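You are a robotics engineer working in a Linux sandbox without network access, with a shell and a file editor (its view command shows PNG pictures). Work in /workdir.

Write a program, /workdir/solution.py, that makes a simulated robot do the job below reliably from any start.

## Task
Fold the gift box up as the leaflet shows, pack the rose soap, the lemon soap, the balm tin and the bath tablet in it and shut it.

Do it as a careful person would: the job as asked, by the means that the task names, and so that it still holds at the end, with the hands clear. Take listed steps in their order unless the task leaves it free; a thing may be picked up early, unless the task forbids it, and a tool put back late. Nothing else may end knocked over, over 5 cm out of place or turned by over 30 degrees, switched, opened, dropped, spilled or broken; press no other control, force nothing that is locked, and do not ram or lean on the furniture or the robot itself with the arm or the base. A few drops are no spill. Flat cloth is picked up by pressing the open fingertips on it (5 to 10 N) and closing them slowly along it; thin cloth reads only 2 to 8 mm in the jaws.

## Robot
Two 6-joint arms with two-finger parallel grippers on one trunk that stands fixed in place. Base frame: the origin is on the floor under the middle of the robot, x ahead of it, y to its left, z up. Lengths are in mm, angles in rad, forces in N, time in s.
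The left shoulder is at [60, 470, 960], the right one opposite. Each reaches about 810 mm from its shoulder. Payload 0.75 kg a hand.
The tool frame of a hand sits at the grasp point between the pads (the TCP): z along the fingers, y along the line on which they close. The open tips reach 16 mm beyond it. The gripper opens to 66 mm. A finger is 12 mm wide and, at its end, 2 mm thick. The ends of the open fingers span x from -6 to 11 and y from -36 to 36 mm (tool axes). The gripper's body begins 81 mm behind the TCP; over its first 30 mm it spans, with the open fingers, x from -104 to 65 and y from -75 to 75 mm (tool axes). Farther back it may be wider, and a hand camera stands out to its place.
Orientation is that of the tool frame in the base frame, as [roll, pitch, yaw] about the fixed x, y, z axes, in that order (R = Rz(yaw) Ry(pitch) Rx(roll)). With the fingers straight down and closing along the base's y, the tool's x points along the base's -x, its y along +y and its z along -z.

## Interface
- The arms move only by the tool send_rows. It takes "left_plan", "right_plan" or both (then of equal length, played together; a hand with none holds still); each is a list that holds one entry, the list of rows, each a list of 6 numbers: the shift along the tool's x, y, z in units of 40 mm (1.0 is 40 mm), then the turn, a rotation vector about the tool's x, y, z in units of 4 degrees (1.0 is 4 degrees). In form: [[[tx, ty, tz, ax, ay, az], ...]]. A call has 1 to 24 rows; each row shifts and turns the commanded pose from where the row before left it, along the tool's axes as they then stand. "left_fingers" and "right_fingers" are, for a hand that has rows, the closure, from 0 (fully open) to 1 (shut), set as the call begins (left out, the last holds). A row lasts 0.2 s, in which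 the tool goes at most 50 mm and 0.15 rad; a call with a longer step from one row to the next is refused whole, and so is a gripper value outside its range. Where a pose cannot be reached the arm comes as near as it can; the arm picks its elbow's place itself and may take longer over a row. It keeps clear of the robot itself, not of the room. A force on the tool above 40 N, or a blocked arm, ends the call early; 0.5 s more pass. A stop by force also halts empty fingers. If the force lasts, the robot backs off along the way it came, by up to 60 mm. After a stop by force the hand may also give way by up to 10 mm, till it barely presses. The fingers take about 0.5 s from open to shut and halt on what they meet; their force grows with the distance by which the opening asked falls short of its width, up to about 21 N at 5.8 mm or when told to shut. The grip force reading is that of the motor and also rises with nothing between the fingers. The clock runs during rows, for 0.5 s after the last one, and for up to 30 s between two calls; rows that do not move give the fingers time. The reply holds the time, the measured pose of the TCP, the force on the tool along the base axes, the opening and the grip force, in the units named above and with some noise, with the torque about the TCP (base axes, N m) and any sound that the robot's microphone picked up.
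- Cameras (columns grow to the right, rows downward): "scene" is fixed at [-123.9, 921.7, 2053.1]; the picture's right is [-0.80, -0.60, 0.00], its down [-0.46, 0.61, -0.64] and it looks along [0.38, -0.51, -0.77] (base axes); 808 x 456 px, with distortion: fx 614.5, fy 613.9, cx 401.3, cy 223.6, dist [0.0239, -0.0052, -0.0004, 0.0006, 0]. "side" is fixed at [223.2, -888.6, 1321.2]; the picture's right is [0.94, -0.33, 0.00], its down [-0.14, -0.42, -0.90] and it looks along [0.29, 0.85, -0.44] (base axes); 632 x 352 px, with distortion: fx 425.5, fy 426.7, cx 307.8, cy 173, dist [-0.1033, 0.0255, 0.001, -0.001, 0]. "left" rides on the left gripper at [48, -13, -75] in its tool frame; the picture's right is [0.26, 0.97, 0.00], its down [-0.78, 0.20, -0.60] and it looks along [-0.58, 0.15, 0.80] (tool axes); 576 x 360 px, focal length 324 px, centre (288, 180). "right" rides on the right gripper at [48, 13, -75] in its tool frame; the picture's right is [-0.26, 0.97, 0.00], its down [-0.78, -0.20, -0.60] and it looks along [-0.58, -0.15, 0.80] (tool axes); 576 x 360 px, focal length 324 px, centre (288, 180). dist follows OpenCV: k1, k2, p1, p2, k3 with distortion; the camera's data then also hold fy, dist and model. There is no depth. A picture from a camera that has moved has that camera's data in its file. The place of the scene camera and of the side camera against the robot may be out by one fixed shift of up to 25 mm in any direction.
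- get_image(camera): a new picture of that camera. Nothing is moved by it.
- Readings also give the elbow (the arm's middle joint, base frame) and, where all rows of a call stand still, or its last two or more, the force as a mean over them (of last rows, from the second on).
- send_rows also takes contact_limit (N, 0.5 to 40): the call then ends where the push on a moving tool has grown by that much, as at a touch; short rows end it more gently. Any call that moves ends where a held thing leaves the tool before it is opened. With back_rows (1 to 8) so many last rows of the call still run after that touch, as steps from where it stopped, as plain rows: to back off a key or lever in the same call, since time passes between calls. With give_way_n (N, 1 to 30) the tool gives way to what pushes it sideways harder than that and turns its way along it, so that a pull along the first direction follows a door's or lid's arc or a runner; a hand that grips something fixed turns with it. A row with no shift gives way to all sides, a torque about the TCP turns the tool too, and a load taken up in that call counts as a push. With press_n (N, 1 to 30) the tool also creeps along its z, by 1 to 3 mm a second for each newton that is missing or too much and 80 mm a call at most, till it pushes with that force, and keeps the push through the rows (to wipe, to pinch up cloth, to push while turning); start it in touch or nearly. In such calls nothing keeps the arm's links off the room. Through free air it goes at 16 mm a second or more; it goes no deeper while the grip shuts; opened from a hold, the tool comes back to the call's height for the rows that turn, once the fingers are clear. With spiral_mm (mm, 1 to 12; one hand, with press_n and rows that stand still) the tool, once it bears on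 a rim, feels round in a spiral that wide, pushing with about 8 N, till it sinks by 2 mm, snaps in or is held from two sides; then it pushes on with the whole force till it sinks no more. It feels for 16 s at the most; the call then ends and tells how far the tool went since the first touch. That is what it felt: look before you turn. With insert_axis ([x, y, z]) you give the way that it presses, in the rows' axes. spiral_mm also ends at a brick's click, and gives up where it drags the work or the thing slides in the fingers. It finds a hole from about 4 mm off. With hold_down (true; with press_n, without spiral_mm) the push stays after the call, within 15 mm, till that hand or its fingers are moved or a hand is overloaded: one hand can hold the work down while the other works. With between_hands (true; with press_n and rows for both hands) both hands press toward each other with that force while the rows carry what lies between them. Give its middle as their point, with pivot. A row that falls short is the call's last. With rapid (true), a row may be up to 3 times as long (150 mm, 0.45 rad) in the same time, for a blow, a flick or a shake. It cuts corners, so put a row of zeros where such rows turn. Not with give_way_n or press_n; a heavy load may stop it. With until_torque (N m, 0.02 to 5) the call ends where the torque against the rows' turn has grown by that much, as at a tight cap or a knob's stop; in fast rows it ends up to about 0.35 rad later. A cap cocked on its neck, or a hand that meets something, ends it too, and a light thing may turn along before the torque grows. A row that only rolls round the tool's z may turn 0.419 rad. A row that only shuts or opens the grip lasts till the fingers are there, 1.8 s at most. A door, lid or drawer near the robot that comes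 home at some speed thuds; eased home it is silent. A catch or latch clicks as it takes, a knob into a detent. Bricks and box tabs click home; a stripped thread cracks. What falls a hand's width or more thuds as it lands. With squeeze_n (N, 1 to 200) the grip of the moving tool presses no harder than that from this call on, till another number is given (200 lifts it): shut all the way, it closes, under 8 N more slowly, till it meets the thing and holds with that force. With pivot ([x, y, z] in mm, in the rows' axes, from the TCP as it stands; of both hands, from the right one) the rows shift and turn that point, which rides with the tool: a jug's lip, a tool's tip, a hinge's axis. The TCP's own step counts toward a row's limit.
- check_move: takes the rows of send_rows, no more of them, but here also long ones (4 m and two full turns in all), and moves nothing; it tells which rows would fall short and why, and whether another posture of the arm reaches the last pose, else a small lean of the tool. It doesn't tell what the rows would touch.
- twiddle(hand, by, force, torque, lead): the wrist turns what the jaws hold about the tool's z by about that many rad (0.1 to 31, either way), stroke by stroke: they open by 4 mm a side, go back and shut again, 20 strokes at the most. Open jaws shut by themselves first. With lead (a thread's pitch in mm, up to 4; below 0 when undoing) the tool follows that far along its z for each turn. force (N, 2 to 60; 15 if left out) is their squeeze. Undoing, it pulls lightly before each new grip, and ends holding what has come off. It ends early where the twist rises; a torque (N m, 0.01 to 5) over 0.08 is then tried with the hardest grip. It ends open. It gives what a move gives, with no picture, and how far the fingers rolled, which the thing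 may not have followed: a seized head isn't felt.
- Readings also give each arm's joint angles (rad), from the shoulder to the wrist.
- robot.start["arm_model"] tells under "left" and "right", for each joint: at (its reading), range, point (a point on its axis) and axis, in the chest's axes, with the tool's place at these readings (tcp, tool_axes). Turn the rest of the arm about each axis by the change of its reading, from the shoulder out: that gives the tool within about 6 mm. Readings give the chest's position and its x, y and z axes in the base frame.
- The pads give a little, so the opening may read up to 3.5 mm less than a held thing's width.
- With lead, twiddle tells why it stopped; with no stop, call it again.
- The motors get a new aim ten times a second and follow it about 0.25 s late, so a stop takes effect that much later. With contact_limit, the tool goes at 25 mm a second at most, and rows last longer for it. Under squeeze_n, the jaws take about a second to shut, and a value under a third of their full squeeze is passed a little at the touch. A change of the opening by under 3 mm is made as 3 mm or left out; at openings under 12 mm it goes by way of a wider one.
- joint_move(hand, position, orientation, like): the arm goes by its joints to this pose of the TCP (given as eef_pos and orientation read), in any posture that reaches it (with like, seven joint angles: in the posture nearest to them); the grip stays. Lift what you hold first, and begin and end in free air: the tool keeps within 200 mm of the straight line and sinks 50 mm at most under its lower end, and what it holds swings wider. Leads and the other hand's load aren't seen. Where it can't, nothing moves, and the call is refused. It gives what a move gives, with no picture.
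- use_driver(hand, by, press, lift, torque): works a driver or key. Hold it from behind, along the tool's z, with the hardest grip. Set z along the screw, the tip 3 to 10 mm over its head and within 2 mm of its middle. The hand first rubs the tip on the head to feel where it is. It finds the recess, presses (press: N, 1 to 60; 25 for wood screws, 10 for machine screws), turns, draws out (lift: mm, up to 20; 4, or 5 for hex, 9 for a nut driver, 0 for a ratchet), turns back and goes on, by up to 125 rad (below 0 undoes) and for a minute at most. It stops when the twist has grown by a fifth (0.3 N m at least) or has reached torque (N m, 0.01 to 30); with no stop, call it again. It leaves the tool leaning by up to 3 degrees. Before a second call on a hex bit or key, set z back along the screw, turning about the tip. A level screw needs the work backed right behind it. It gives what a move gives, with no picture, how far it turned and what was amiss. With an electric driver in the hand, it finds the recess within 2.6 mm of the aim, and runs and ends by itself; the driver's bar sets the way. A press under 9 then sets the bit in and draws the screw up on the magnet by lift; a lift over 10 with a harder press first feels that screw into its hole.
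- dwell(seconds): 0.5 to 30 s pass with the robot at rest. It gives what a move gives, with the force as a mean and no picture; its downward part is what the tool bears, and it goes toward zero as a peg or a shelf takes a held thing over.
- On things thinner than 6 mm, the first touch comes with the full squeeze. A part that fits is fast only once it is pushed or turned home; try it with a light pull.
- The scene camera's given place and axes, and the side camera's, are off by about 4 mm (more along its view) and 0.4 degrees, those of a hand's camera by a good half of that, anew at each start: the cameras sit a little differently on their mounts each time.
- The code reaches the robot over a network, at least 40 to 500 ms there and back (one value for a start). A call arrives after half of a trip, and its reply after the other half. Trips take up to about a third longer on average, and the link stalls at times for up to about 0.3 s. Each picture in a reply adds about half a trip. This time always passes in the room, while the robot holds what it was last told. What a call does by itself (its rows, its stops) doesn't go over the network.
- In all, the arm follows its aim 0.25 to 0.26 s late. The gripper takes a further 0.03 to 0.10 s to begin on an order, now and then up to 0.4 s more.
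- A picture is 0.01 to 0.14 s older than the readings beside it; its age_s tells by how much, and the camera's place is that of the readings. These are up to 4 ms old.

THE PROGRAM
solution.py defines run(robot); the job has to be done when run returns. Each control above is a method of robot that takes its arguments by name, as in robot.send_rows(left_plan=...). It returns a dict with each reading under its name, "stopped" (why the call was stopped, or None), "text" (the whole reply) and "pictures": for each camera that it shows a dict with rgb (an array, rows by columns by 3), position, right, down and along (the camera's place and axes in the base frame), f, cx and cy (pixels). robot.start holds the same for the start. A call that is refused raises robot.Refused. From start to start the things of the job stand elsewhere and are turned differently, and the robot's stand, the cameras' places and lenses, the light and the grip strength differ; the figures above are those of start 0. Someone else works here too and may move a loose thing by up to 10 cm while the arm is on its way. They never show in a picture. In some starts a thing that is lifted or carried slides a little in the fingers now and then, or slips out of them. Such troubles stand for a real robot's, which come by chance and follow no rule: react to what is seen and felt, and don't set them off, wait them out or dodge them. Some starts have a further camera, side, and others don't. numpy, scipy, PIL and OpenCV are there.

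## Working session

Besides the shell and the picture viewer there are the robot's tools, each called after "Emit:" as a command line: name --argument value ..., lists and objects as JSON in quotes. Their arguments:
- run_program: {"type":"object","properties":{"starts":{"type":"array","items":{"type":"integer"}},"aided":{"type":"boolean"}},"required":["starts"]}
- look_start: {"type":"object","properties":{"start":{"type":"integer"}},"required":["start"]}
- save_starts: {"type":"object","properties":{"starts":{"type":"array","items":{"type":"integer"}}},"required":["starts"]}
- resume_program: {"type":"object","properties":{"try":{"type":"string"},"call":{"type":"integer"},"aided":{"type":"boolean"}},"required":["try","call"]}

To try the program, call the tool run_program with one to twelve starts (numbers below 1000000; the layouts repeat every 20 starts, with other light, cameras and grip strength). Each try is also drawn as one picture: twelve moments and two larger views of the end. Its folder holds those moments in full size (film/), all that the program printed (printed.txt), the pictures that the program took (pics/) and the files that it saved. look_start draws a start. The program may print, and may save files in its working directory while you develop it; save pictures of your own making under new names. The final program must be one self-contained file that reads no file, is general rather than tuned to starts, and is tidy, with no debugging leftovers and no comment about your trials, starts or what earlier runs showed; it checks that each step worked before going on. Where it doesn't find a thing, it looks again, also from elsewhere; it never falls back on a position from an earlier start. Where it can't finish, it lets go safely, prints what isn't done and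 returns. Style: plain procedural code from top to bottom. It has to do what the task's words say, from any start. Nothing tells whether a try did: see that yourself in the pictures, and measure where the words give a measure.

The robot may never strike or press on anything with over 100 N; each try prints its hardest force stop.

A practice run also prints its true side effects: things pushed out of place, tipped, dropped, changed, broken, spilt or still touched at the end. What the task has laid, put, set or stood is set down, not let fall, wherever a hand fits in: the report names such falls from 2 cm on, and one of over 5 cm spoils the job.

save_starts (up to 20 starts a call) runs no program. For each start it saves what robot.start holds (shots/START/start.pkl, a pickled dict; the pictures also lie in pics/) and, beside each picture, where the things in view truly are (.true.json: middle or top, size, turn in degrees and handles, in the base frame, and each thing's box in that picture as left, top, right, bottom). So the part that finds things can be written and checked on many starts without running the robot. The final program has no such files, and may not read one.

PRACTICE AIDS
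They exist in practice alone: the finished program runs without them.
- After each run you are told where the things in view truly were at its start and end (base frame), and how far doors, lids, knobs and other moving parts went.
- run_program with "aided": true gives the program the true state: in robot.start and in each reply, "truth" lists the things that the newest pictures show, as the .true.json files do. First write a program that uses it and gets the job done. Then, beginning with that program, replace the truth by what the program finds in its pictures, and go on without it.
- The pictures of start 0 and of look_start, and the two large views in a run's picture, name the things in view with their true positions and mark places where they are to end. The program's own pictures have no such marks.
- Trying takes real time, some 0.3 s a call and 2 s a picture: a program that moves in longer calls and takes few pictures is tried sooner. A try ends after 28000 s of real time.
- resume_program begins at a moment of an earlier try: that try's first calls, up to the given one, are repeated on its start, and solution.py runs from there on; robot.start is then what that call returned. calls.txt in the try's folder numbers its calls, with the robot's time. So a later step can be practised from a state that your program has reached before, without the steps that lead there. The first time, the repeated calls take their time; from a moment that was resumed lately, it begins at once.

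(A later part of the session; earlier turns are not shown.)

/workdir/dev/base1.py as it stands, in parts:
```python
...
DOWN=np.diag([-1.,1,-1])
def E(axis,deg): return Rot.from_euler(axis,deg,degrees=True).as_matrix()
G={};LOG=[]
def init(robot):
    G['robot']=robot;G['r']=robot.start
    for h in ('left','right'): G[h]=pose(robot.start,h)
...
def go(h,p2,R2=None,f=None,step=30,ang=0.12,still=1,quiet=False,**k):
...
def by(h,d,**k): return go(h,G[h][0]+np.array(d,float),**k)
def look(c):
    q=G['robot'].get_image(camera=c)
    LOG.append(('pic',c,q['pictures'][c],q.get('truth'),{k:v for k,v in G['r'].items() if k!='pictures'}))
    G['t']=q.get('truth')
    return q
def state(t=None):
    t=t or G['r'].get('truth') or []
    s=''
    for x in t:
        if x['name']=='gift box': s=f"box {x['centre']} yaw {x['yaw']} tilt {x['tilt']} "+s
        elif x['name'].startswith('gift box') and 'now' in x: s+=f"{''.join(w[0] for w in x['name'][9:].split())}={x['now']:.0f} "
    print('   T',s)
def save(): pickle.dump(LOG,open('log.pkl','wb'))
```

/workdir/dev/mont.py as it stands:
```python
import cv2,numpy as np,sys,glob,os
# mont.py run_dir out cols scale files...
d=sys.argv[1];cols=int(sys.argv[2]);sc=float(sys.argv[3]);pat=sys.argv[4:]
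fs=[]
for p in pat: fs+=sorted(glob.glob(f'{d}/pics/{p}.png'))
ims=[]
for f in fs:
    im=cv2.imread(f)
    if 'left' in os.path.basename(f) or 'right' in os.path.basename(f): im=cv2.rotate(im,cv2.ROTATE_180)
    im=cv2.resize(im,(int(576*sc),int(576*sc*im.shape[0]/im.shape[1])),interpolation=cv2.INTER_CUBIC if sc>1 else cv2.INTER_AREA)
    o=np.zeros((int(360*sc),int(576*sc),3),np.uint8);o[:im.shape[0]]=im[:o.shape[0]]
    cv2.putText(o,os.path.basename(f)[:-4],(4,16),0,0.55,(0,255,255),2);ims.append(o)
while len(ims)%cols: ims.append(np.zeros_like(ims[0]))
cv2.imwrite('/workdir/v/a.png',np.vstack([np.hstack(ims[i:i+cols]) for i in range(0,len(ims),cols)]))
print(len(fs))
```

```bash
cd /workdir; d=$(ls -d runs/* | tail -1); ls $d; cat $d/printed.txt; python3 -c "import mujoco; print(mujoco.__version__)"
```

```text
calls.txt
film
film.png
log.pkl
pics
printed.txt
solution.py
 r cmd [ 400. -150.  950.] at [ 400.1 -147.9  948.9] err [ 0.1  2.1 -1.1] [ 0.3  0.2 -0.1] F [0.6, 1.8, 0.6] op 66.0  2.2 
 r cmd [ 400. -150.  950.] at [ 400.  -148.   948.6] err [ 0.   2.  -1.4] [ 0.3  0.3 -0.1] F [1.7, 1.7, -0.3] op 66.0  4.3 
 r cmd [ 400. -150.  950.] at [ 399.9 -148.2  948.5] err [-0.1  1.8 -1.5] [ 0.3  0.3 -0.1] F [1.2, 1.8, 1.1] op 66.0  6.1 
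 r cmd [ 400. -150.  947.] at [ 400.1 -148.2  947.5] err [0.1 1.8 0.5] [ 0.4  0.2 -0.1] F [1.1, 1.8, 0.7] op 66.0  7.2 
 r cmd [ 400. -150.  944.] at [ 400.8 -147.8  946.4] err [0.8 2.2 2.4] [ 0.5 -0.  -0.1] F [1.9, 1.9, 1.5] op 66.0  8.2 
 r cmd [ 400. -150.  941.] at [ 400.  -148.7  942.9] err [0.  1.3 1.9] [ 0.5 -0.  -0.1] F [1.1, 1.6, 0.9] op 66.0  9.3 
 r cmd [ 400. -150.  938.] at [ 400.3 -148.   941.5] err [0.3 2.  3.5] [ 0.7 -0.2 -0.1] F [0.8, 1.0, 0.6] op 66.0  10.3 
 r cmd [ 400. -150.  941.] at [ 399.3 -149.3  941.5] err [-0.7  0.7  0.5] [ 0.4  0.2 -0.1] F [0.4, -0.2, 0.4] op 66.0  11.4 
 r cmd [ 400. -150.  944.] at [ 398.  -150.   941.5] err [-2.   0.  -2.5] [ 0.1  0.5 -0.1] F [-1.9, -0.3, -1.8] op 66.0  12.4 
 r cmd [ 400. -150.  947.] at [ 398.2 -150.4  943.4] err [-1.8 -0.4 -3.6] [-0.   0.6 -0.1] F [-0.9, -1.4, -0.7] op 66.0  13.4 
 r cmd [ 400. -150.  950.] at [ 398.2 -150.1  945.9] err [-1.8 -0.1 -4.1] [-0.1  0.7 -0.1] F [-1.2, -0.6, -1.1] op 66.0  14.5 
 r cmd [ 403. -150.  950.] at [ 399.5 -149.3  948.2] err [-3.5  0.7 -1.8] [ 0.1  0.5 -0. ] F [-2.9, -0.8, -1.6] op 66.0  15.6 
 r cmd [ 406. -150.  950.] at [ 402.1 -148.8  950.7] err [-3.9  1.2  0.7] [0.3 0.3 0.1] F [-3.3, -2.8, -1.5] op 66.0  16.6 
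 r cmd [ 409. -150.  950.] at [ 405.7 -149.1  951.2] err [-3.3  0.9  1.2] [0.3 0.3 0.1] F [-3.7, -3.1, -0.4] op 66.0  17.6 
 r cmd [ 406. -150.  950.] at [ 406.  -148.8  951.2] err [0.  1.2 1.2] [0.4 0.2 0.1] F [0.8, 0.3, 1.5] op 66.0  18.7 
 r cmd [ 403. -150.  950.] at [ 404.8 -150.2  948.4] err [ 1.8 -0.2 -1.6] [0.2 0.4 0. ] F [2.2, 2.4, 0.4] op 66.0  19.7 
 r cmd [ 400. -150.  950.] at [ 402.1 -151.4  944.7] err [ 2.1 -1.4 -5.3] [-0.1  0.8 -0.1] F [4.4, 2.9, -0.2] op 66.0  20.8 
 r cmd [ 397. -150.  950.] at [ 399.1 -150.2  944. ] err [ 2.1 -0.2 -6. ] [-0.2  0.8 -0.1] F [3.8, 3.4, 0.0] op 66.0  21.8 
 r cmd [ 397. -147.  950.] at [ 397.3 -149.3  944. ] err [ 0.3 -2.3 -6. ] [-0.3  0.9 -0.1] F [-0.2, -0.5, -1.7] op 66.0  22.9 
 r cmd [ 397. -144.  950.] at [ 397.1 -146.7  946.3] err [ 0.1 -2.7 -3.7] [-0.1  0.7 -0.1] F [-1.1, -1.9, -1.3] op 66.0  23.9 
 r cmd [ 397. -141.  950.] at [ 397.  -144.   949.3] err [ 0.  -3.  -0.7] [ 0.2  0.4 -0.1] F [-3.1, -2.0, -0.6] op 66.0  25.0 
 r cmd [ 397. -144.  950.] at [ 397.1 -143.9  949.4] err [ 0.1  0.1 -0.6] [ 0.2  0.4 -0.1] F [0.1, 0.8, 0.1] op 66.0  26.0 
 r cmd [ 397. -147.  950.] at [ 396.6 -144.1  948.1] err [-0.4  2.9 -1.9] [0.2 0.4 0. ] F [2.4, 2.5, 1.5] op 66.0  27.1 
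 r cmd [ 397. -150.  950.] at [ 395.7 -146.7  944.2] err [-1.3  3.3 -5.8] [-0.1  0.7  0.1] F [3.1, 4.2, 0.1] op 66.0  28.1 
 r cmd [ 397. -153.  950.] at [ 396.  -150.1  943.6] err [-1.   2.9 -6.4] [-0.1  0.8 -0. ] F [3.5, 3.3, 0.2] op 66.0  29.2 
 r cmd [ 400. -120.  880.] at [ 399.6 -122.8  881.2] err [-0.4 -2.8  1.2] [0.1 0.5 0. ] F [-3.5, -3.4, -0.2] op 0.0  30.6 
 r cmd [ 400. -120.  875.] at [ 401.  -121.   878.1] err [ 1.  -1.   3.1] [ 0.3  0.3 -0. ] F [-1.4, -2.1, 0.3] op 0.0  31.9 
 r cmd [ 400. -120.  870.] at [ 402.4 -119.6  875. ] err [2.4 0.4 5. ] [ 0.6 -0.  -0. ] F [-0.1, -0.7, 0.6] op 0.0  33.0 
 r cmd [ 400. -120.  865.] at [ 402.9 -119.1  870.6] err [2.9 0.9 5.6] [ 0.6 -0.  -0.1] F [1.8, 0.9, 0.9] op 0.0  34.0 
 r cmd [ 400. -120.  860.] at [ 403.1 -119.   866.1] err [3.1 1.  6.1] [ 0.7 -0.1 -0.1] F [0.6, 0.0, 1.8] op 0.0  35.1 
 r cmd [ 400. -120.  855.] at [ 403.  -118.8  861.3] err [3.  1.2 6.3] [ 0.7 -0.1 -0.1] F [0.1, 0.9, 1.1] op 0.0  36.1 
 r cmd [ 400. -120.  850.] at [ 403.  -118.7  857.4] err [3.  1.3 7.4] [ 0.7 -0.1 -0.1] F [0.8, -0.3, 6.6] op 0.0  37.1 
 r cmd [ 400. -120.  845.] at [ 403.1 -118.6  857.3] err [ 3.1  1.4 12.3] [ 0.7 -0.1 -0.1] F [-1.6, -2.9, 14.5] op 0.0  38.2 
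 r cmd [ 400. -120.  840.] at [ 403.2 -118.6  857.3] err [ 3.2  1.4 17.3] [ 0.9 -0.3 -0.1] F [-2.0, -5.0, 17.6] op 0.0  39.2 
 r cmd [ 400. -120.  835.] at [ 403.5 -118.4  857.2] err [ 3.5  1.6 22.2] [ 1.1 -0.5 -0.1] F [-5.8, -8.0, 23.8] op 0.0  40.3 
   T box [410.0, -100.0, 839.0] yaw -180.0 tilt 0 bw=0 rs=0 ls=0 fw=-0 rbe=0 lbe=0 wt=-0 rfe=-0 lfe=-0 iw=-0 
 r cmd [ 390. -120.  835.] at [ 403.1 -118.8  857.4] err [13.1  1.2 22.4] [ 2.  -1.6 -0.5] F [1.4, -1.9, 18.6] op 0.0  41.5 
   T box [410.0, -100.0, 839.0] yaw -180.0 tilt 0 bw=0 rs=0 ls=0 fw=-0 rbe=0 lbe=0 wt=-0 rfe=-0 lfe=-0 iw=-0 
 r cmd [ 380. -120.  835.] at [ 402.8 -119.5  857.5] err [22.8  0.5 22.5] [ 2.8 -2.7 -1.2] F [8.5, 3.0, 15.6] op 0.0  42.6 
   T box [410.0, -100.0, 839.0] yaw 180.0 tilt 0 bw=0 rs=0 ls=0 fw=-0 rbe=0 lbe=0 wt=-0 rfe=-0 lfe=-0 iw=-0 
 r cmd [ 370. -120.  835.] at [ 395.  -120.9  857.6] err [25.  -0.9 22.6] [ 2.8 -2.8 -1.6] F [9.9, 2.5, 14.6] op 0.0  43.6 
   T box [403.0, -101.0, 839.0] yaw -180.0 tilt 0 bw=0 rs=0 ls=0 fw=0 rbe=0 lbe=0 wt=0 rfe=0 lfe=0 iw=-0 
 r cmd [ 360. -120.  835.] at [ 386.2 -121.7  857.6] err [26.2 -1.7 22.6] [ 2.6 -2.9 -1.8] F [9.1, 1.7, 16.1] op 0.0  44.7 
   T box [395.0, -102.0, 839.0] yaw -179.0 tilt 0 bw=0 rs=0 ls=0 fw=0 rbe=0 lbe=0 wt=0 rfe=0 lfe=0 iw=-0 
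 r cmd [ 360. -120.  885.] at [ 358.1 -122.6  875.7] err [-1.9 -2.6 -9.3] [-0.8  1.2  0.1] F [0.4, -0.1, -2.0] op 0.0  45.9 
   T box [385.0, -103.0, 840.0] yaw -179.0 tilt 0 rs=0 bw=-0 rbe=0 fw=0 ls=0 rfe=0 wt=0 lbe=0 iw=0 lfe=0 
3.10.0
```

```bash
cd /workdir; python3 - <<'E'
s=open('dev/base1.py').read()
s=s.replace("G={};LOG=[]","G={};LOG=[]\n_f=open('out.txt','w');_p=print\ndef print(*a): _p(*a,file=_f,flush=True)")
s+='''
def aim(az,tilt,roll=0):
    """tool z leaning by tilt toward azimuth az; roll 0: closing axis level, camera below; 90: closing axis in the lean plane"""
    return E('z',az)@E('y',-tilt)@DOWN@E('z',roll)
def tip(h,p,R=None,**k):
    R=G[h][1] if R is None else R
    return go(h,np.array(p,float)-16*R[:,2],R,**k)
'''
open('dev/base1.py','w').write(s)
E
cat > dev/o.sh <<'E'
d=$(ls -d /workdir/runs/* | tail -1); echo $d; cat $d/out.txt
E
cat dev/base1.py > solution.py; cat >> solution.py <<'E'
def run(robot):
    init(robot)
    tip('left',[420,-30,920],aim(-55,35),f=1)
    tip('left',[420,-30,828],step=15)
    h='right'
    tip(h,[278,-130,900],aim(0,35),f=1)
    tip(h,[278,-130,838],step=10);look(h);state(G['t'])
    tip(h,[286,-130,838],step=5);look(h);state(G['t'])
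    tip(h,[298,-130,838],step=5);look(h);state(G['t'])
    for x,z in ((300,848),(302,858),(306,868),(314,875),(324,878),(334,876),(342,872)):
        tip(h,[x,-130,z],step=5);state()
    look(h);look('scene')
    tip(h,[300,-130,872],step=10);state()
    by(h,[0,0,0],still=10);state()
    look(h);look('scene')
    save()
E
```

```text
(no output)
```

Emit:
run_program --starts '[5]' --aided true

```text
start 5: the program ran to its end; ended at 28 s after 22 calls; force stops 0; side effects: guest box front is still touched; picture: runs/005_start5/film.png
truly, at the start (base frame, mm): gift box middle [410.0, -100.0, 839.0], turned 180.0 degrees; rose soap middle [441.0, 216.0, 847.0], turned -105.0 degrees; gift box inside top [410.0, -102.0, 841.0], turned 180.0 degrees; lemon soap middle [341.0, 139.0, 847.0], turned -80.0 degrees; balm tin middle [426.0, 142.0, 847.0], turned -7.0 degrees; bath tablet middle [355.0, 224.0, 847.0], turned -4.0 degrees; gift box right front ear middle [312.0, 5.0, 839.0], turned to -0.0 degrees (shut 90.0, open 0.0); gift box right side middle [312.0, -100.0, 839.0], turned to 0.0 degrees (shut 90.0, open 0.0); gift box front wall middle [410.0, 3.0, 839.0], turned to -0.0 degrees (shut 90.0, open 0.0); gift box wall top middle [410.0, 28.0, 839.0], turned to 0.0 degrees (shut 90.0, open 0.0); gift box inner wall middle [410.0, 52.0, 839.0], turned to 0.0 degrees (shut 90.0, open 0.0); gift box right back ear middle [312.0, -203.0, 839.0], turned to 0.0 degrees (shut 90.0, open 0.0); UV steriliser start button middle [543.0, 300.0, 868.0], slid to -0.0 (shut 0.0, open 2.0); gift box back wall middle [410.0, -204.0, 839.0], turned to -0.0 degrees (shut 90.0, open 0.0); gift box left front ear middle [508.0, 5.0, 839.0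], turned to -0.0 degrees (shut 90.0, open 0.0); gift box left side middle [508.0, -100.0, 839.0], turned to 0.0 degrees (shut 90.0, open 0.0)
truly, at the end (base frame, mm): gift box middle [413.0, -104.0, 840.0], turned 180.0 degrees; rose soap middle [441.0, 216.0, 847.0], turned -105.0 degrees; gift box inside top [413.0, -106.0, 841.0], turned 180.0 degrees; lemon soap middle [341.0, 139.0, 847.0], turned -80.0 degrees; balm tin middle [426.0, 142.0, 847.0], turned -7.0 degrees; bath tablet middle [355.0, 224.0, 847.0], turned -4.0 degrees; gift box front wall middle [413.0, -1.0, 839.0], turned to 0.0 degrees (shut 90.0, open 0.0); gift box wall top middle [414.0, 24.0, 839.0], turned to 0.0 degrees (shut 90.0, open 0.0); gift box right side middle [314.0, -104.0, 840.0], turned to 0.0 degrees (shut 90.0, open 0.0); gift box inner wall middle [414.0, 48.0, 840.0], turned to -0.0 degrees (shut 90.0, open 0.0); gift box left front ear middle [511.0, 0.0, 840.0], turned to 0.0 degrees (shut 90.0, open 0.0); gift box right back ear middle [314.0, -206.0, 840.0], turned to -0.0 degrees (shut 90.0, open 0.0); gift box right front ear middle [316.0, 2.0, 840.0], turned to 0.0 degrees (shut 90.0, open 0.0); gift box left side middle [511.0, -105.0, 840.0], turned to 0.0 degrees (shut 90.0, open 0.0); gift box back wall middle [412.0, -208.0, 840.0], turned to -0.1 degrees (shut 90.0, open 0.0); gift box right lid wing middle [322.0, -308.0, 840.0], turned to 0.0 degrees (shut 90.0, open 0.0)
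truly, parts that move: gift box right front ear turns from 90 (shut) to 0 (open) degrees: -0 at the start, -0 to -0 on the way, 0 at the end; gift box right side turns from 90 (shut) to 0 (open) degrees: 0 at the start, 0 to 0 on the way, 0 at the end; gift box front wall turns from 90 (shut) to 0 (open) degrees: -0 at the start, -0 to -0 on the way, 0 at the end; gift box wall top turns from 90 (shut) to 0 (open) degrees: 0 at the start, 0 to 0 on the way, 0 at the end; gift box inner wall turns from 90 (shut) to 0 (open) degrees: 0 at the start, 0 to 0 on the way, -0 at the end; gift box right back ear turns from 90 (shut) to 0 (open) degrees: 0 at the start, 0 to 0 on the way, -0 at the end; UV steriliser start button slides from 0 (shut) to 2 (open) mm: -0 at the start, -0 to -0 on the way, -0 at the end; gift box back wall turns from 90 (shut) to 0 (open) degrees: -0 at the start, -0.1 to -0 on the way, -0.1 at the end
```

```bash
cd /workdir; sh dev/o.sh; python3 dev/mont.py $(ls -d runs/* | tail -1) 3 0.9 '00[1-9]_*' '0[1-9]?_*'
```

```text
/workdir/runs/005_start5
 l cmd [414.7 -22.5 933.1] at [416.4 -16.7 930.5] err [ 1.7  5.8 -2.6] [0.8 0.1 0.6] F [-3.3, 4.4, 0.8] op 0.0  3.1 
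 l cmd [414.7 -22.5 841.1] at [422.2 -25.7 858.8] err [ 7.5 -3.2 17.7] [-1.2 -1.1  0.5] F [-2.4, 2.8, 11.4] op 0.0  5.3 
 r cmd [ 268.8 -130.   913.1] at [ 271.2 -129.6  910.9] err [ 2.4  0.4 -2.2] [-0.2 -0.1 -0.2] F [0.5, 3.0, -1.0] op 0.0  7.4 
 r cmd [ 268.8 -130.   851.1] at [ 271.6 -128.1  856.3] err [2.8 1.9 5.2] [ 0.9 -0.5 -0.1] F [0.2, 0.0, 1.0] op 0.0  9.6 
   T box [412.0, -104.0, 840.0] yaw 180.0 tilt 0 fw=0 wt=0 rs=0 iw=0 lfe=0 rbe=-0 rfe=0 ls=0 bw=-0 rlw=0 
 r cmd [ 276.8 -130.   851.1] at [ 275.8 -130.3  853.9] err [-1.  -0.3  2.8] [ 0.4 -0.3 -0. ] F [-1.3, -2.5, 1.7] op 0.0  11.1 
   T box [412.0, -104.0, 840.0] yaw 180.0 tilt 0 fw=0 rs=0 wt=0 iw=0 lfe=0 rbe=-0 rfe=0 ls=0 bw=-0 rlw=0 
 r cmd [ 288.8 -130.   851.1] at [ 284.3 -128.5  854.2] err [-4.5  1.5  3.1] [ 0.5 -0.   0.4] F [-2.8, -1.2, 3.1] op 0.0  12.7 
   T box [412.0, -104.0, 840.0] yaw 180.0 tilt 0 fw=0 rs=0 wt=0 iw=0 lfe=0 rbe=-0 rfe=0 ls=0 bw=-0 rlw=0 
 r cmd [ 290.8 -130.   861.1] at [ 288.  -131.6  854.8] err [-2.8 -1.6 -6.3] [-0.6  0.3  0.1] F [-0.3, -0.4, -1.0] op 0.0  14.4 
   T box [413.0, -104.0, 840.0] yaw 180.0 tilt 0 fw=0 rs=0 wt=0 iw=0 rbe=-0 lfe=0 rfe=0 ls=0 bw=-0 rlw=0 
 r cmd [ 292.8 -130.   871.1] at [ 290.5 -131.8  865.1] err [-2.3 -1.8 -6. ] [-0.6  0.3  0.1] F [0.3, 0.7, -2.7] op 0.0  15.8 
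   T box [413.0, -104.0, 840.0] yaw 180.0 tilt 0 fw=0 rs=0 wt=0 iw=0 lfe=0 rbe=-0 rfe=0 ls=0 bw=-0 rlw=0 
 r cmd [ 296.8 -130.   881.1] at [ 294.7 -131.5  875.3] err [-2.1 -1.5 -5.8] [-0.6  0.3  0. ] F [-1.1, 0.6, -1.4] op 0.0  17.3 
   T box [413.0, -104.0, 840.0] yaw 180.0 tilt 0 fw=0 rs=0 wt=0 iw=-0 lfe=0 rbe=-0 rfe=0 ls=0 bw=-0 rlw=0 
 r cmd [ 304.8 -130.   888.1] at [ 302.4 -131.9  881.1] err [-2.4 -1.9 -7. ] [-0.6  0.4  0.2] F [-0.9, -0.1, -1.3] op 0.0  18.7 
   T box [413.0, -104.0, 840.0] yaw 180.0 tilt 0 fw=0 wt=0 rs=0 iw=-0 lfe=0 rbe=-0 rfe=0 ls=0 bw=-0 rlw=0 
 r cmd [ 314.8 -130.   891.1] at [ 312.1 -131.8  885.8] err [-2.7 -1.8 -5.3] [-0.5  0.3  0.1] F [0.3, -0.7, -2.1] op 0.0  20.1 
   T box [413.0, -104.0, 840.0] yaw 180.0 tilt 0 fw=0 wt=0 rs=0 iw=-0 lfe=0 rbe=-0 rfe=0 ls=0 bw=-0 rlw=0 
 r cmd [ 324.8 -130.   889.1] at [ 322.2 -130.8  889.4] err [-2.6 -0.8  0.3] [ 0.4  0.1 -0.1] F [-1.6, -2.7, -0.9] op 0.0  21.6 
   T box [413.0, -104.0, 840.0] yaw 180.0 tilt 0 fw=0 wt=0 rs=0 iw=-0 lfe=0 rbe=-0 rfe=0 ls=0 bw=-0 rlw=0 
 r cmd [ 332.8 -130.   885.1] at [ 330.2 -130.9  886.2] err [-2.6 -0.9  1.1] [ 0.3  0.2 -0.2] F [-1.2, -2.7, 1.0] op 0.0  22.8 
   T box [413.0, -104.0, 840.0] yaw 180.0 tilt 0 fw=0 wt=0 rs=0 iw=-0 lfe=0 rbe=-0 rfe=0 ls=0 bw=-0 rlw=0 
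 r cmd [ 290.8 -130.   885.1] at [ 294.  -129.8  882.5] err [ 3.2  0.2 -2.6] [ 0.   0.1 -0.3] F [1.7, 3.3, -1.3] op 0.0  25.0 
   T box [413.0, -104.0, 840.0] yaw 180.0 tilt 0 fw=0 wt=0 rs=0 iw=-0 lfe=0 rbe=-0 rfe=0 ls=0 bw=-0 rlw=0 
 r cmd [ 290.8 -130.   885.1] at [ 293.7 -130.1  882.5] err [ 2.9 -0.1 -2.6] [-0.1  0.1 -0.3] F [1.3, 3.0, -1.7] op 0.0  27.9 
   T box [413.0, -104.0, 840.0] yaw 180.0 tilt 0 fw=0 wt=0 rs=0 iw=-0 lfe=0 rbe=-0 rfe=0 ls=0 bw=-0 rlw=0 
7
```

View /workdir/v/a.png

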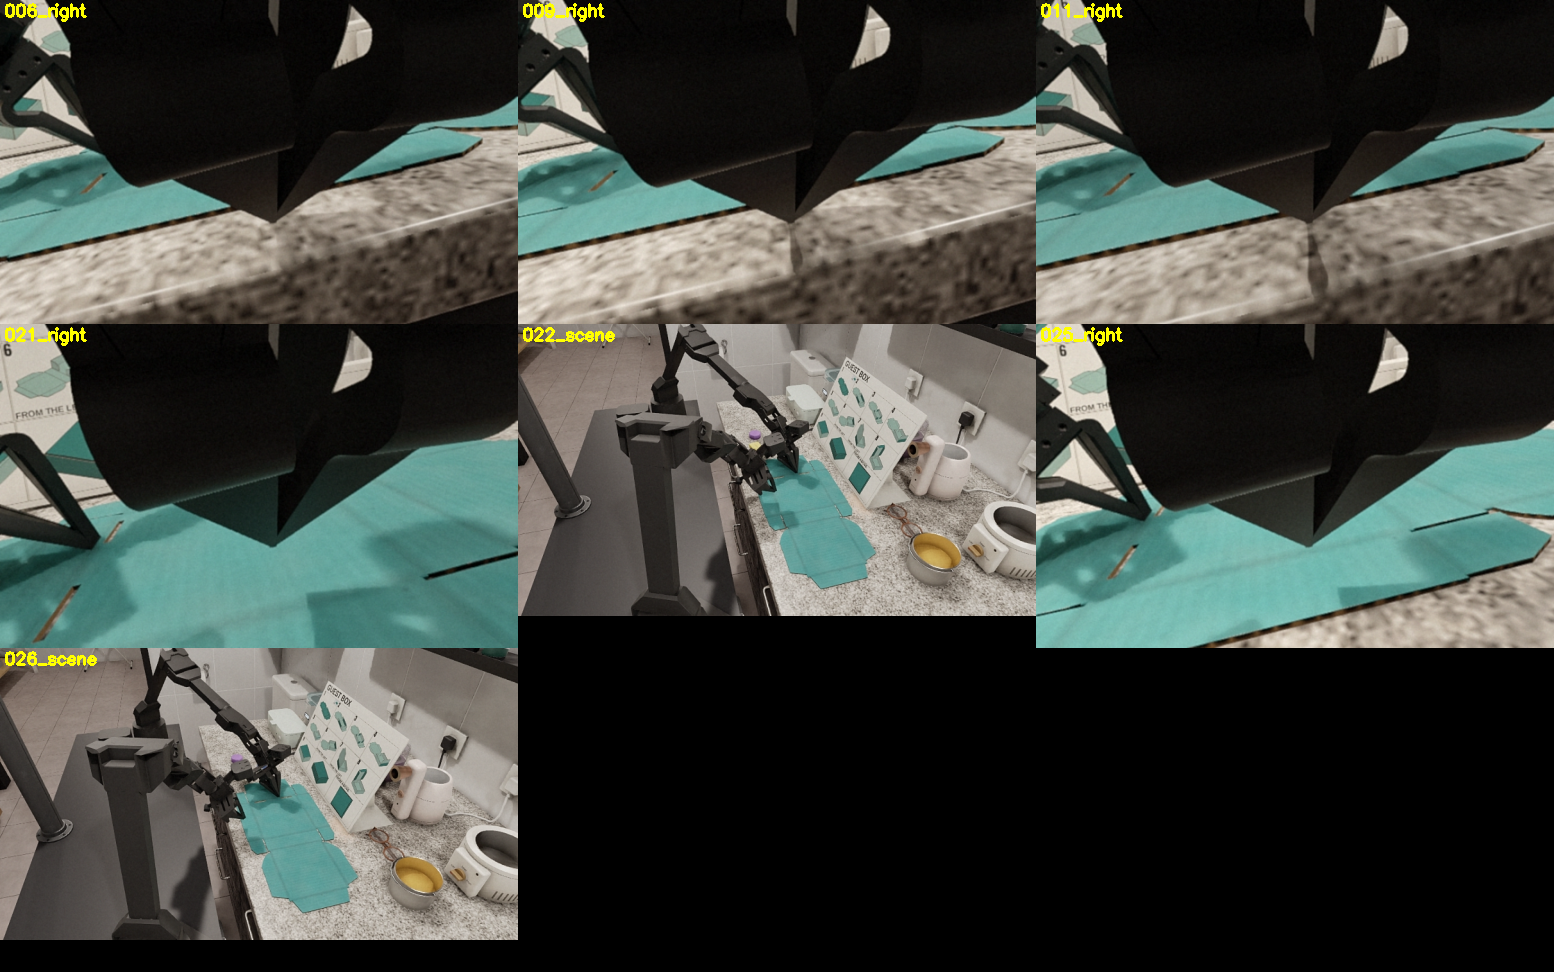

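```bash
cd /workdir; cat dev/base1.py > solution.py; cat >> solution.py <<'E'
def run(robot):
    init(robot)
    tip('left',[420,-30,920],aim(-55,35),f=1)
    tip('left',[420,-30,822],step=15)
    h='right'
    tip(h,[280,-130,900],aim(0,35),f=1)
    tip(h,[280,-130,836],step=10);look(h);state(G['t'])
    tip(h,[298,-130,836],step=5);state()
    tip(h,[308,-130,836],step=5);look(h);state(G['t'])
    for x,z in ((308,848),(308,858),(310,868),(316,875),(324,878),(334,876),(342,872)):
        tip(h,[x,-130,z],step=5);state()
    look(h);look('scene')
    tip(h,[300,-130,872],step=10);state()
    by(h,[0,0,0],still=10);state()
    look(h);look('scene')
    save()
E
```

```text
(no output)
```

Emit:
run_program --starts '[5]' --aided true

```text
start 5: the program ran to its end; ended at 28 s after 21 calls; force stops 0; side effects: guest box front is still touched; picture: runs/006_start5/film.png
truly, at the start (base frame, mm): gift box middle [410.0, -100.0, 839.0], turned 180.0 degrees; rose soap middle [441.0, 216.0, 847.0], turned -105.0 degrees; gift box inside top [410.0, -102.0, 841.0], turned 180.0 degrees; lemon soap middle [341.0, 139.0, 847.0], turned -80.0 degrees; balm tin middle [426.0, 142.0, 847.0], turned -7.0 degrees; bath tablet middle [355.0, 224.0, 847.0], turned -4.0 degrees; gift box right front ear middle [312.0, 5.0, 839.0], turned to -0.0 degrees (shut 90.0, open 0.0); gift box right side middle [312.0, -100.0, 839.0], turned to 0.0 degrees (shut 90.0, open 0.0); gift box front wall middle [410.0, 3.0, 839.0], turned to -0.0 degrees (shut 90.0, open 0.0); gift box wall top middle [410.0, 28.0, 839.0], turned to 0.0 degrees (shut 90.0, open 0.0); gift box inner wall middle [410.0, 52.0, 839.0], turned to 0.0 degrees (shut 90.0, open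 0.0); gift box right back ear middle [312.0, -203.0, 839.0], turned to 0.0 degrees (shut 90.0, open 0.0); UV steriliser start button middle [543.0, 300.0, 868.0], slid to -0.0 (shut 0.0, open 2.0); gift box back wall middle [410.0, -204.0, 839.0], turned to -0.0 degrees (shut 90.0, open 0.0); gift box left front ear middle [508.0, 5.0, 839.0], turned to -0.0 degrees (shut 90.0, open 0.0); gift box left side middle [508.0, -100.0, 839.0], turned to 0.0 degrees (shut 90.0, open 0.0)
truly, at the end (base frame, mm): gift box middle [415.0, -107.0, 840.0], turned -180.0 degrees; rose soap middle [441.0, 216.0, 847.0], turned -105.0 degrees; gift box inside top [415.0, -109.0, 841.0], turned -180.0 degrees; lemon soap middle [341.0, 139.0, 847.0], turned -80.0 degrees; balm tin middle [426.0, 142.0, 847.0], turned -7.0 degrees; bath tablet middle [355.0, 224.0, 847.0], turned -4.0 degrees; gift box front wall middle [415.0, -4.0, 839.0], turned to 0.0 degrees (shut 90.0, open 0.0); gift box wall top middle [415.0, 21.0, 840.0], turned to 0.0 degrees (shut 90.0, open 0.0); gift box right side middle [317.0, -107.0, 840.0], turned to -0.0 degrees (shut 90.0, open 0.0); gift box inner wall middle [415.0, 46.0, 840.0], turned to 0.0 degrees (shut 90.0, open 0.0); gift box left front ear middle [513.0, -1.0, 840.0], turned to 0.0 degrees (shut 90.0, open 0.0); gift box right back ear middle [318.0, -210.0, 840.0], turned to 0.0 degrees (shut 90.0, open 0.0); gift box right front ear middle [317.0, -2.0, 840.0], turned to 0.1 degrees (shut 90.0, open 0.0); gift box left side middle [514.0, -107.0, 840.0], turned to 0.0 degrees (shut 90.0, open 0.0); gift box back wall middle [415.0, -210.0, 840.0], turned to -0.0 degrees (shut 90.0, open 0.0); gift box right lid wing middle [327.0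, -311.0, 840.0], turned to 0.0 degrees (shut 90.0, open 0.0)
truly, parts that move: gift box right front ear turns from 90 (shut) to 0 (open) degrees: -0 at the start, -0 to 0.1 on the way, 0.1 at the end; gift box right side turns from 90 (shut) to 0 (open) degrees: 0 at the start, 0 to 0 on the way, -0 at the end; gift box front wall turns from 90 (shut) to 0 (open) degrees: -0 at the start, -0 to -0 on the way, 0 at the end; gift box wall top turns from 90 (shut) to 0 (open) degrees: 0 at the start, 0 to 0 on the way, 0 at the end; gift box inner wall turns from 90 (shut) to 0 (open) degrees: 0 at the start, 0 to 0 on the way, 0 at the end; gift box right back ear turns from 90 (shut) to 0 (open) degrees: 0 at the start, 0 to 0 on the way, 0 at the end; UV steriliser start button slides from 0 (shut) to 2 (open) mm: -0 at the start, -0 to -0 on the way, -0 at the end; gift box back wall turns from 90 (shut) to 0 (open) degrees: -0 at the start, -0.1 to -0 on the way, -0 at the end
```

```bash
cd /workdir; sh dev/o.sh; python3 dev/mont.py $(ls -d runs/* | tail -1) 3 0.9 '00[1-9]_*' '0[1-9]?_*'
```

```text
/workdir/runs/006_start5
 l cmd [414.7 -22.5 933.1] at [416.4 -16.7 930.5] err [ 1.7  5.8 -2.6] [0.8 0.1 0.6] F [-3.3, 4.4, 0.8] op 0.0  3.1 
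 l cmd [414.7 -22.5 835.1] at [423.2 -27.1 858.7] err [ 8.5 -4.6 23.6] [-1.7 -1.4  0.6] F [-3.9, 5.1, 15.2] op 0.0  5.3 
 r cmd [ 270.8 -130.   913.1] at [ 272.8 -129.7  910.9] err [ 2.   0.3 -2.2] [-0.3 -0.1 -0.1] F [1.0, 3.6, -0.3] op 0.0  7.4 
 r cmd [ 270.8 -130.   849.1] at [ 273.4 -128.3  855.3] err [2.6 1.7 6.2] [ 0.8 -0.5 -0. ] F [0.2, -0.2, 1.0] op 0.0  9.6 
   T box [414.0, -106.0, 840.0] yaw 180.0 tilt 0 fw=0 wt=0 rs=0 iw=0 lfe=0 rbe=-0 rfe=0 ls=0 bw=-0 rlw=0 
 r cmd [ 288.8 -130.   849.1] at [ 277.8 -125.2  853.8] err [-11.    4.8   4.7] [ 0.5 -0.1  1.1] F [-9.2, -5.8, 10.2] op 0.0  11.5 
   T box [414.0, -106.0, 840.0] yaw 179.0 tilt 0 fw=0 rs=0 wt=0 iw=0 lfe=0 rbe=-0 rfe=0 ls=0 bw=-0 rlw=0 
 r cmd [ 298.8 -130.   849.1] at [ 285.1 -122.5  854.1] err [-13.7   7.5   5. ] [ 0.6 -0.1  1.6] F [-10.7, -3.6, 10.3] op 0.0  12.7 
   T box [414.0, -106.0, 840.0] yaw 179.0 tilt 0 fw=0 rs=0 wt=0 iw=0 lfe=0 rbe=-0 rfe=0 ls=0 bw=-0 rlw=0 
 r cmd [ 298.8 -130.   861.1] at [ 294.4 -129.5  856. ] err [-4.4  0.5 -5.1] [-0.4  0.3  0.4] F [-1.7, 0.1, -1.2] op 0.0  14.3 
   T box [415.0, -107.0, 840.0] yaw -180.0 tilt 0 fw=0 rs=-0 wt=0 iw=0 lfe=0 rbe=0 rfe=0 ls=0 bw=-0 rlw=0 
 r cmd [ 298.8 -130.   871.1] at [ 296.8 -131.9  865.4] err [-2.  -1.9 -5.7] [-0.7  0.3  0. ] F [-1.2, 0.0, -2.2] op 0.0  15.6 
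   T box [415.0, -107.0, 840.0] yaw -180.0 tilt 0 fw=0 rs=-0 wt=0 iw=0 lfe=0 rbe=0 rfe=0 ls=0 bw=-0 rlw=0 
 r cmd [ 300.8 -130.   881.1] at [ 298.3 -131.1  874.9] err [-2.5 -1.1 -6.2] [-0.5  0.3  0.1] F [-0.8, -0.4, -2.5] op 0.0  17.0 
   T box [415.0, -107.0, 840.0] yaw -180.0 tilt 0 fw=0 rs=-0 wt=0 iw=0 lfe=0 rbe=0 rfe=0 ls=0 bw=-0 rlw=0 
 r cmd [ 306.8 -130.   888.1] at [ 304.4 -131.7  881.6] err [-2.4 -1.7 -6.5] [-0.7  0.4  0. ] F [-0.4, -0.3, -2.4] op 0.0  18.2 
   T box [415.0, -107.0, 840.0] yaw -180.0 tilt 0 fw=0 wt=0 rs=-0 iw=0 lfe=0 rbe=0 rfe=0 ls=0 bw=-0 rlw=0 
 r cmd [ 314.8 -130.   891.1] at [ 312.3 -132.3  885.1] err [-2.5 -2.3 -6. ] [-0.7  0.4  0. ] F [0.1, -0.2, -1.8] op 0.0  19.5 
   T box [415.0, -107.0, 840.0] yaw -180.0 tilt 0 fw=0 wt=0 rs=-0 iw=0 lfe=0 rbe=0 rfe=0 ls=0 bw=-0 rlw=0 
 r cmd [ 324.8 -130.   889.1] at [ 322.8 -131.1  889.3] err [-2.  -1.1  0.2] [ 0.2  0.1 -0.2] F [-0.9, -2.3, 0.9] op 0.0  21.0 
   T box [415.0, -107.0, 840.0] yaw -180.0 tilt 0 fw=0 wt=0 rs=-0 iw=0 lfe=0 rbe=0 rfe=0 ls=0 bw=-0 rlw=0 
 r cmd [ 332.8 -130.   885.1] at [ 330.6 -130.4  886.9] err [-2.2 -0.4  1.8] [ 0.4  0.1 -0.1] F [-2.3, -2.8, 0.4] op 0.0  22.2 
   T box [415.0, -107.0, 840.0] yaw -180.0 tilt 0 fw=0 wt=0 rs=-0 iw=0 lfe=0 rbe=0 rfe=0 ls=0 bw=-0 rlw=0 
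 r cmd [ 290.8 -130.   885.1] at [ 293.9 -130.1  882.6] err [ 3.1 -0.1 -2.5] [-0.1  0.2 -0.4] F [0.8, 3.5, -0.6] op 0.0  24.5 
   T box [415.0, -107.0, 840.0] yaw -180.0 tilt 0 fw=0 wt=0 rs=-0 iw=0 lfe=0 rbe=0 rfe=0 ls=0 bw=-0 rlw=0 
 r cmd [ 290.8 -130.   885.1] at [ 293.5 -130.3  882.6] err [ 2.7 -0.3 -2.5] [-0.1  0.2 -0.4] F [0.9, 2.9, -0.9] op 0.0  27.3 
   T box [415.0, -107.0, 840.0] yaw -180.0 tilt 0 fw=0 wt=0 rs=-0 iw=0 lfe=0 rbe=0 rfe=0 ls=0 bw=-0 rlw=0 
6
```

View /workdir/v/a.png

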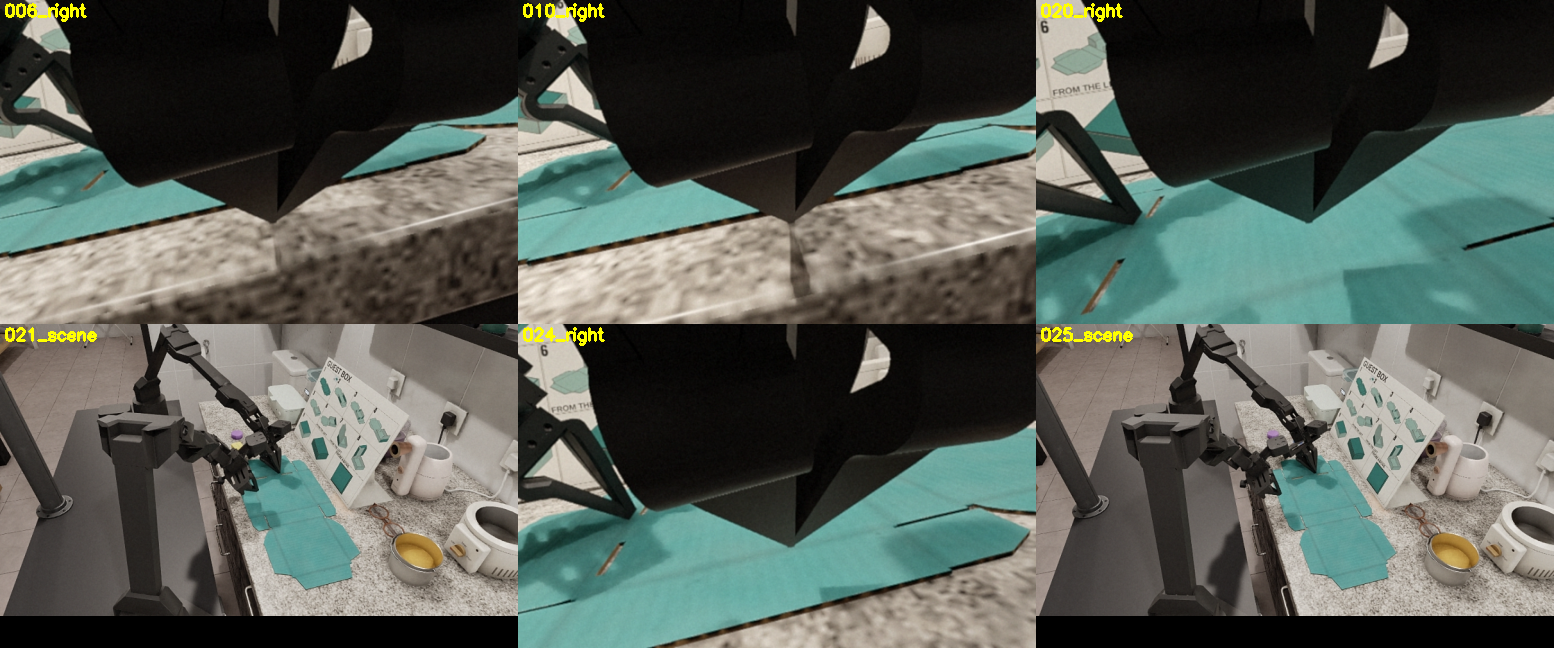

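```bash
cd /workdir; cat dev/base1.py > solution.py; cat >> solution.py <<'E'
def run(robot):
    init(robot)
    tip('left',[420,-70,920],aim(-55,40),f=1)
    h='right'
    tip(h,[400,-170,900],aim(0,0),f=1)
    tip(h,[400,-170,828],step=15)
    tip(h,[335,-170,828],step=10)
    tip(h,[345,-170,900],step=15);look(h);state(G['t'])
    b=[t for t in G['t'] if t['name']=='gift box'][0]['centre']
    X=b[0]-76.5
    tip(h,[X-60,-110,900],aim(0,70),f=1)
    tip(h,[X-60,-110,820])
    tip(h,[X-25,-110,825]);look(h);state(G['t'])
    tip(h,[X-25,-110,855],step=5);state()
    tip(h,[X-25,-110,865],step=5);state();look('scene')
    tip(h,[X-25,-110,825],step=10);state()
    tip('left',[b[0]+10,-40,900],aim(-55,35),f=1)
    tip('left',[b[0]+10,-40,826],step=15)
    for x,z in ((-25,850),(-25,865),(-50,865),(-20,868),(-10,868),(-50,868),(0,868),(-50,868),(15,868),(-50,868),(30,862),(-50,865)):
        tip(h,[X+x,-110,z],step=8);state()
    look(h);look('scene')
    for i in range(3): by(h,[0,0,0],still=20);state()
    tip('left',[b[0]+10,-40,900],step=15);state()
    save()
E
```

```text
(no output)
```

Emit:
run_program --starts '[5]' --aided true

```text
start 5: the program ran to its end; ended at 67 s after 34 calls; force stops 0; side effects: none; picture: runs/007_start5/film.png
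truly, at the start (base frame, mm): gift box middle [410.0, -100.0, 839.0], turned 180.0 degrees; rose soap middle [441.0, 216.0, 847.0], turned -105.0 degrees; gift box inside top [410.0, -102.0, 841.0], turned 180.0 degrees; lemon soap middle [341.0, 139.0, 847.0], turned -80.0 degrees; balm tin middle [426.0, 142.0, 847.0], turned -7.0 degrees; bath tablet middle [355.0, 224.0, 847.0], turned -4.0 degrees; gift box right front ear middle [312.0, 5.0, 839.0], turned to -0.0 degrees (shut 90.0, open 0.0); gift box right side middle [312.0, -100.0, 839.0], turned to 0.0 degrees (shut 90.0, open 0.0); gift box front wall middle [410.0, 3.0, 839.0], turned to -0.0 degrees (shut 90.0, open 0.0); gift box wall top middle [410.0, 28.0, 839.0], turned to 0.0 degrees (shut 90.0, open 0.0); gift box inner wall middle [410.0, 52.0, 839.0], turned to 0.0 degrees (shut 90.0, open 0.0); gift box right back ear middle [312.0, -203.0, 839.0], turned to 0.0 degrees (shut 90.0, open 0.0); UV steriliser start button middle [543.0, 300.0, 868.0], slid to -0.0 (shut 0.0, open 2.0); gift box back wall middle [410.0, -204.0, 839.0], turned to -0.0 degrees (shut 90.0, open 0.0); gift box left front ear middle [508.0, 5.0, 839.0], turned to -0.0 degrees (shut 90.0, open 0.0); gift box left side middle [508.0, -100.0, 839.0], turned to 0.0 degrees (shut 90.0, open 0.0)
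truly, at the end (base frame, mm): gift box middle [407.0, -96.0, 840.0], turned -180.0 degrees; rose soap middle [441.0, 216.0, 847.0], turned -105.0 degrees; gift box inside top [407.0, -98.0, 841.0], turned -180.0 degrees; lemon soap middle [341.0, 139.0, 847.0], turned -80.0 degrees; balm tin middle [426.0, 142.0, 847.0], turned -7.0 degrees; bath tablet middle [355.0, 224.0, 847.0], turned -4.0 degrees; gift box right side middle [309.0, -97.0, 840.0], turned to 0.0 degrees (shut 90.0, open 0.0); gift box front wall middle [406.0, 7.0, 840.0], turned to 0.0 degrees (shut 90.0, open 0.0); gift box wall top middle [406.0, 32.0, 840.0], turned to -0.0 degrees (shut 90.0, open 0.0); gift box inner wall middle [406.0, 56.0, 840.0], turned to -0.0 degrees (shut 90.0, open 0.0); gift box left front ear middle [504.0, 10.0, 840.0], turned to 0.0 degrees (shut 90.0, open 0.0); gift box right back ear middle [310.0, -200.0, 840.0], turned to 0.1 degrees (shut 90.0, open 0.0); gift box right front ear middle [308.0, 8.0, 840.0], turned to 0.1 degrees (shut 90.0, open 0.0); gift box left side middle [505.0, -96.0, 840.0], turned to 0.0 degrees (shut 90.0, open 0.0); gift box back wall middle [408.0, -200.0, 840.0], turned to -0.0 degrees (shut 90.0, open 0.0); gift box left back ear middle [506.0, -198.0, 840.0], turned to 0.0 degrees (shut 90.0, open 0.0)
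truly, parts that move: gift box right front ear turns from 90 (shut) to 0 (open) degrees: -0 at the start, -0 to 0.1 on the way, 0.1 at the end; gift box right side turns from 90 (shut) to 0 (open) degrees: 0 at the start, 0 to 0 on the way, 0 at the end; gift box front wall turns from 90 (shut) to 0 (open) degrees: -0 at the start, -0 to -0 on the way, 0 at the end; gift box wall top turns from 90 (shut) to 0 (open) degrees: 0 at the start, 0 to 0 on the way, -0 at the end; gift box inner wall turns from 90 (shut) to 0 (open) degrees: 0 at the start, 0 to 0 on the way, -0 at the end; gift box right back ear turns from 90 (shut) to 0 (open) degrees: 0 at the start, 0 to 0.1 on the way, 0.1 at the end; UV steriliser start button slides from 0 (shut) to 2 (open) mm: -0 at the start, -0 to -0 on the way, -0 at the end; gift box back wall turns from 90 (shut) to 0 (open) degrees: -0 at the start, -0 to -0 on the way, -0 at the end
```

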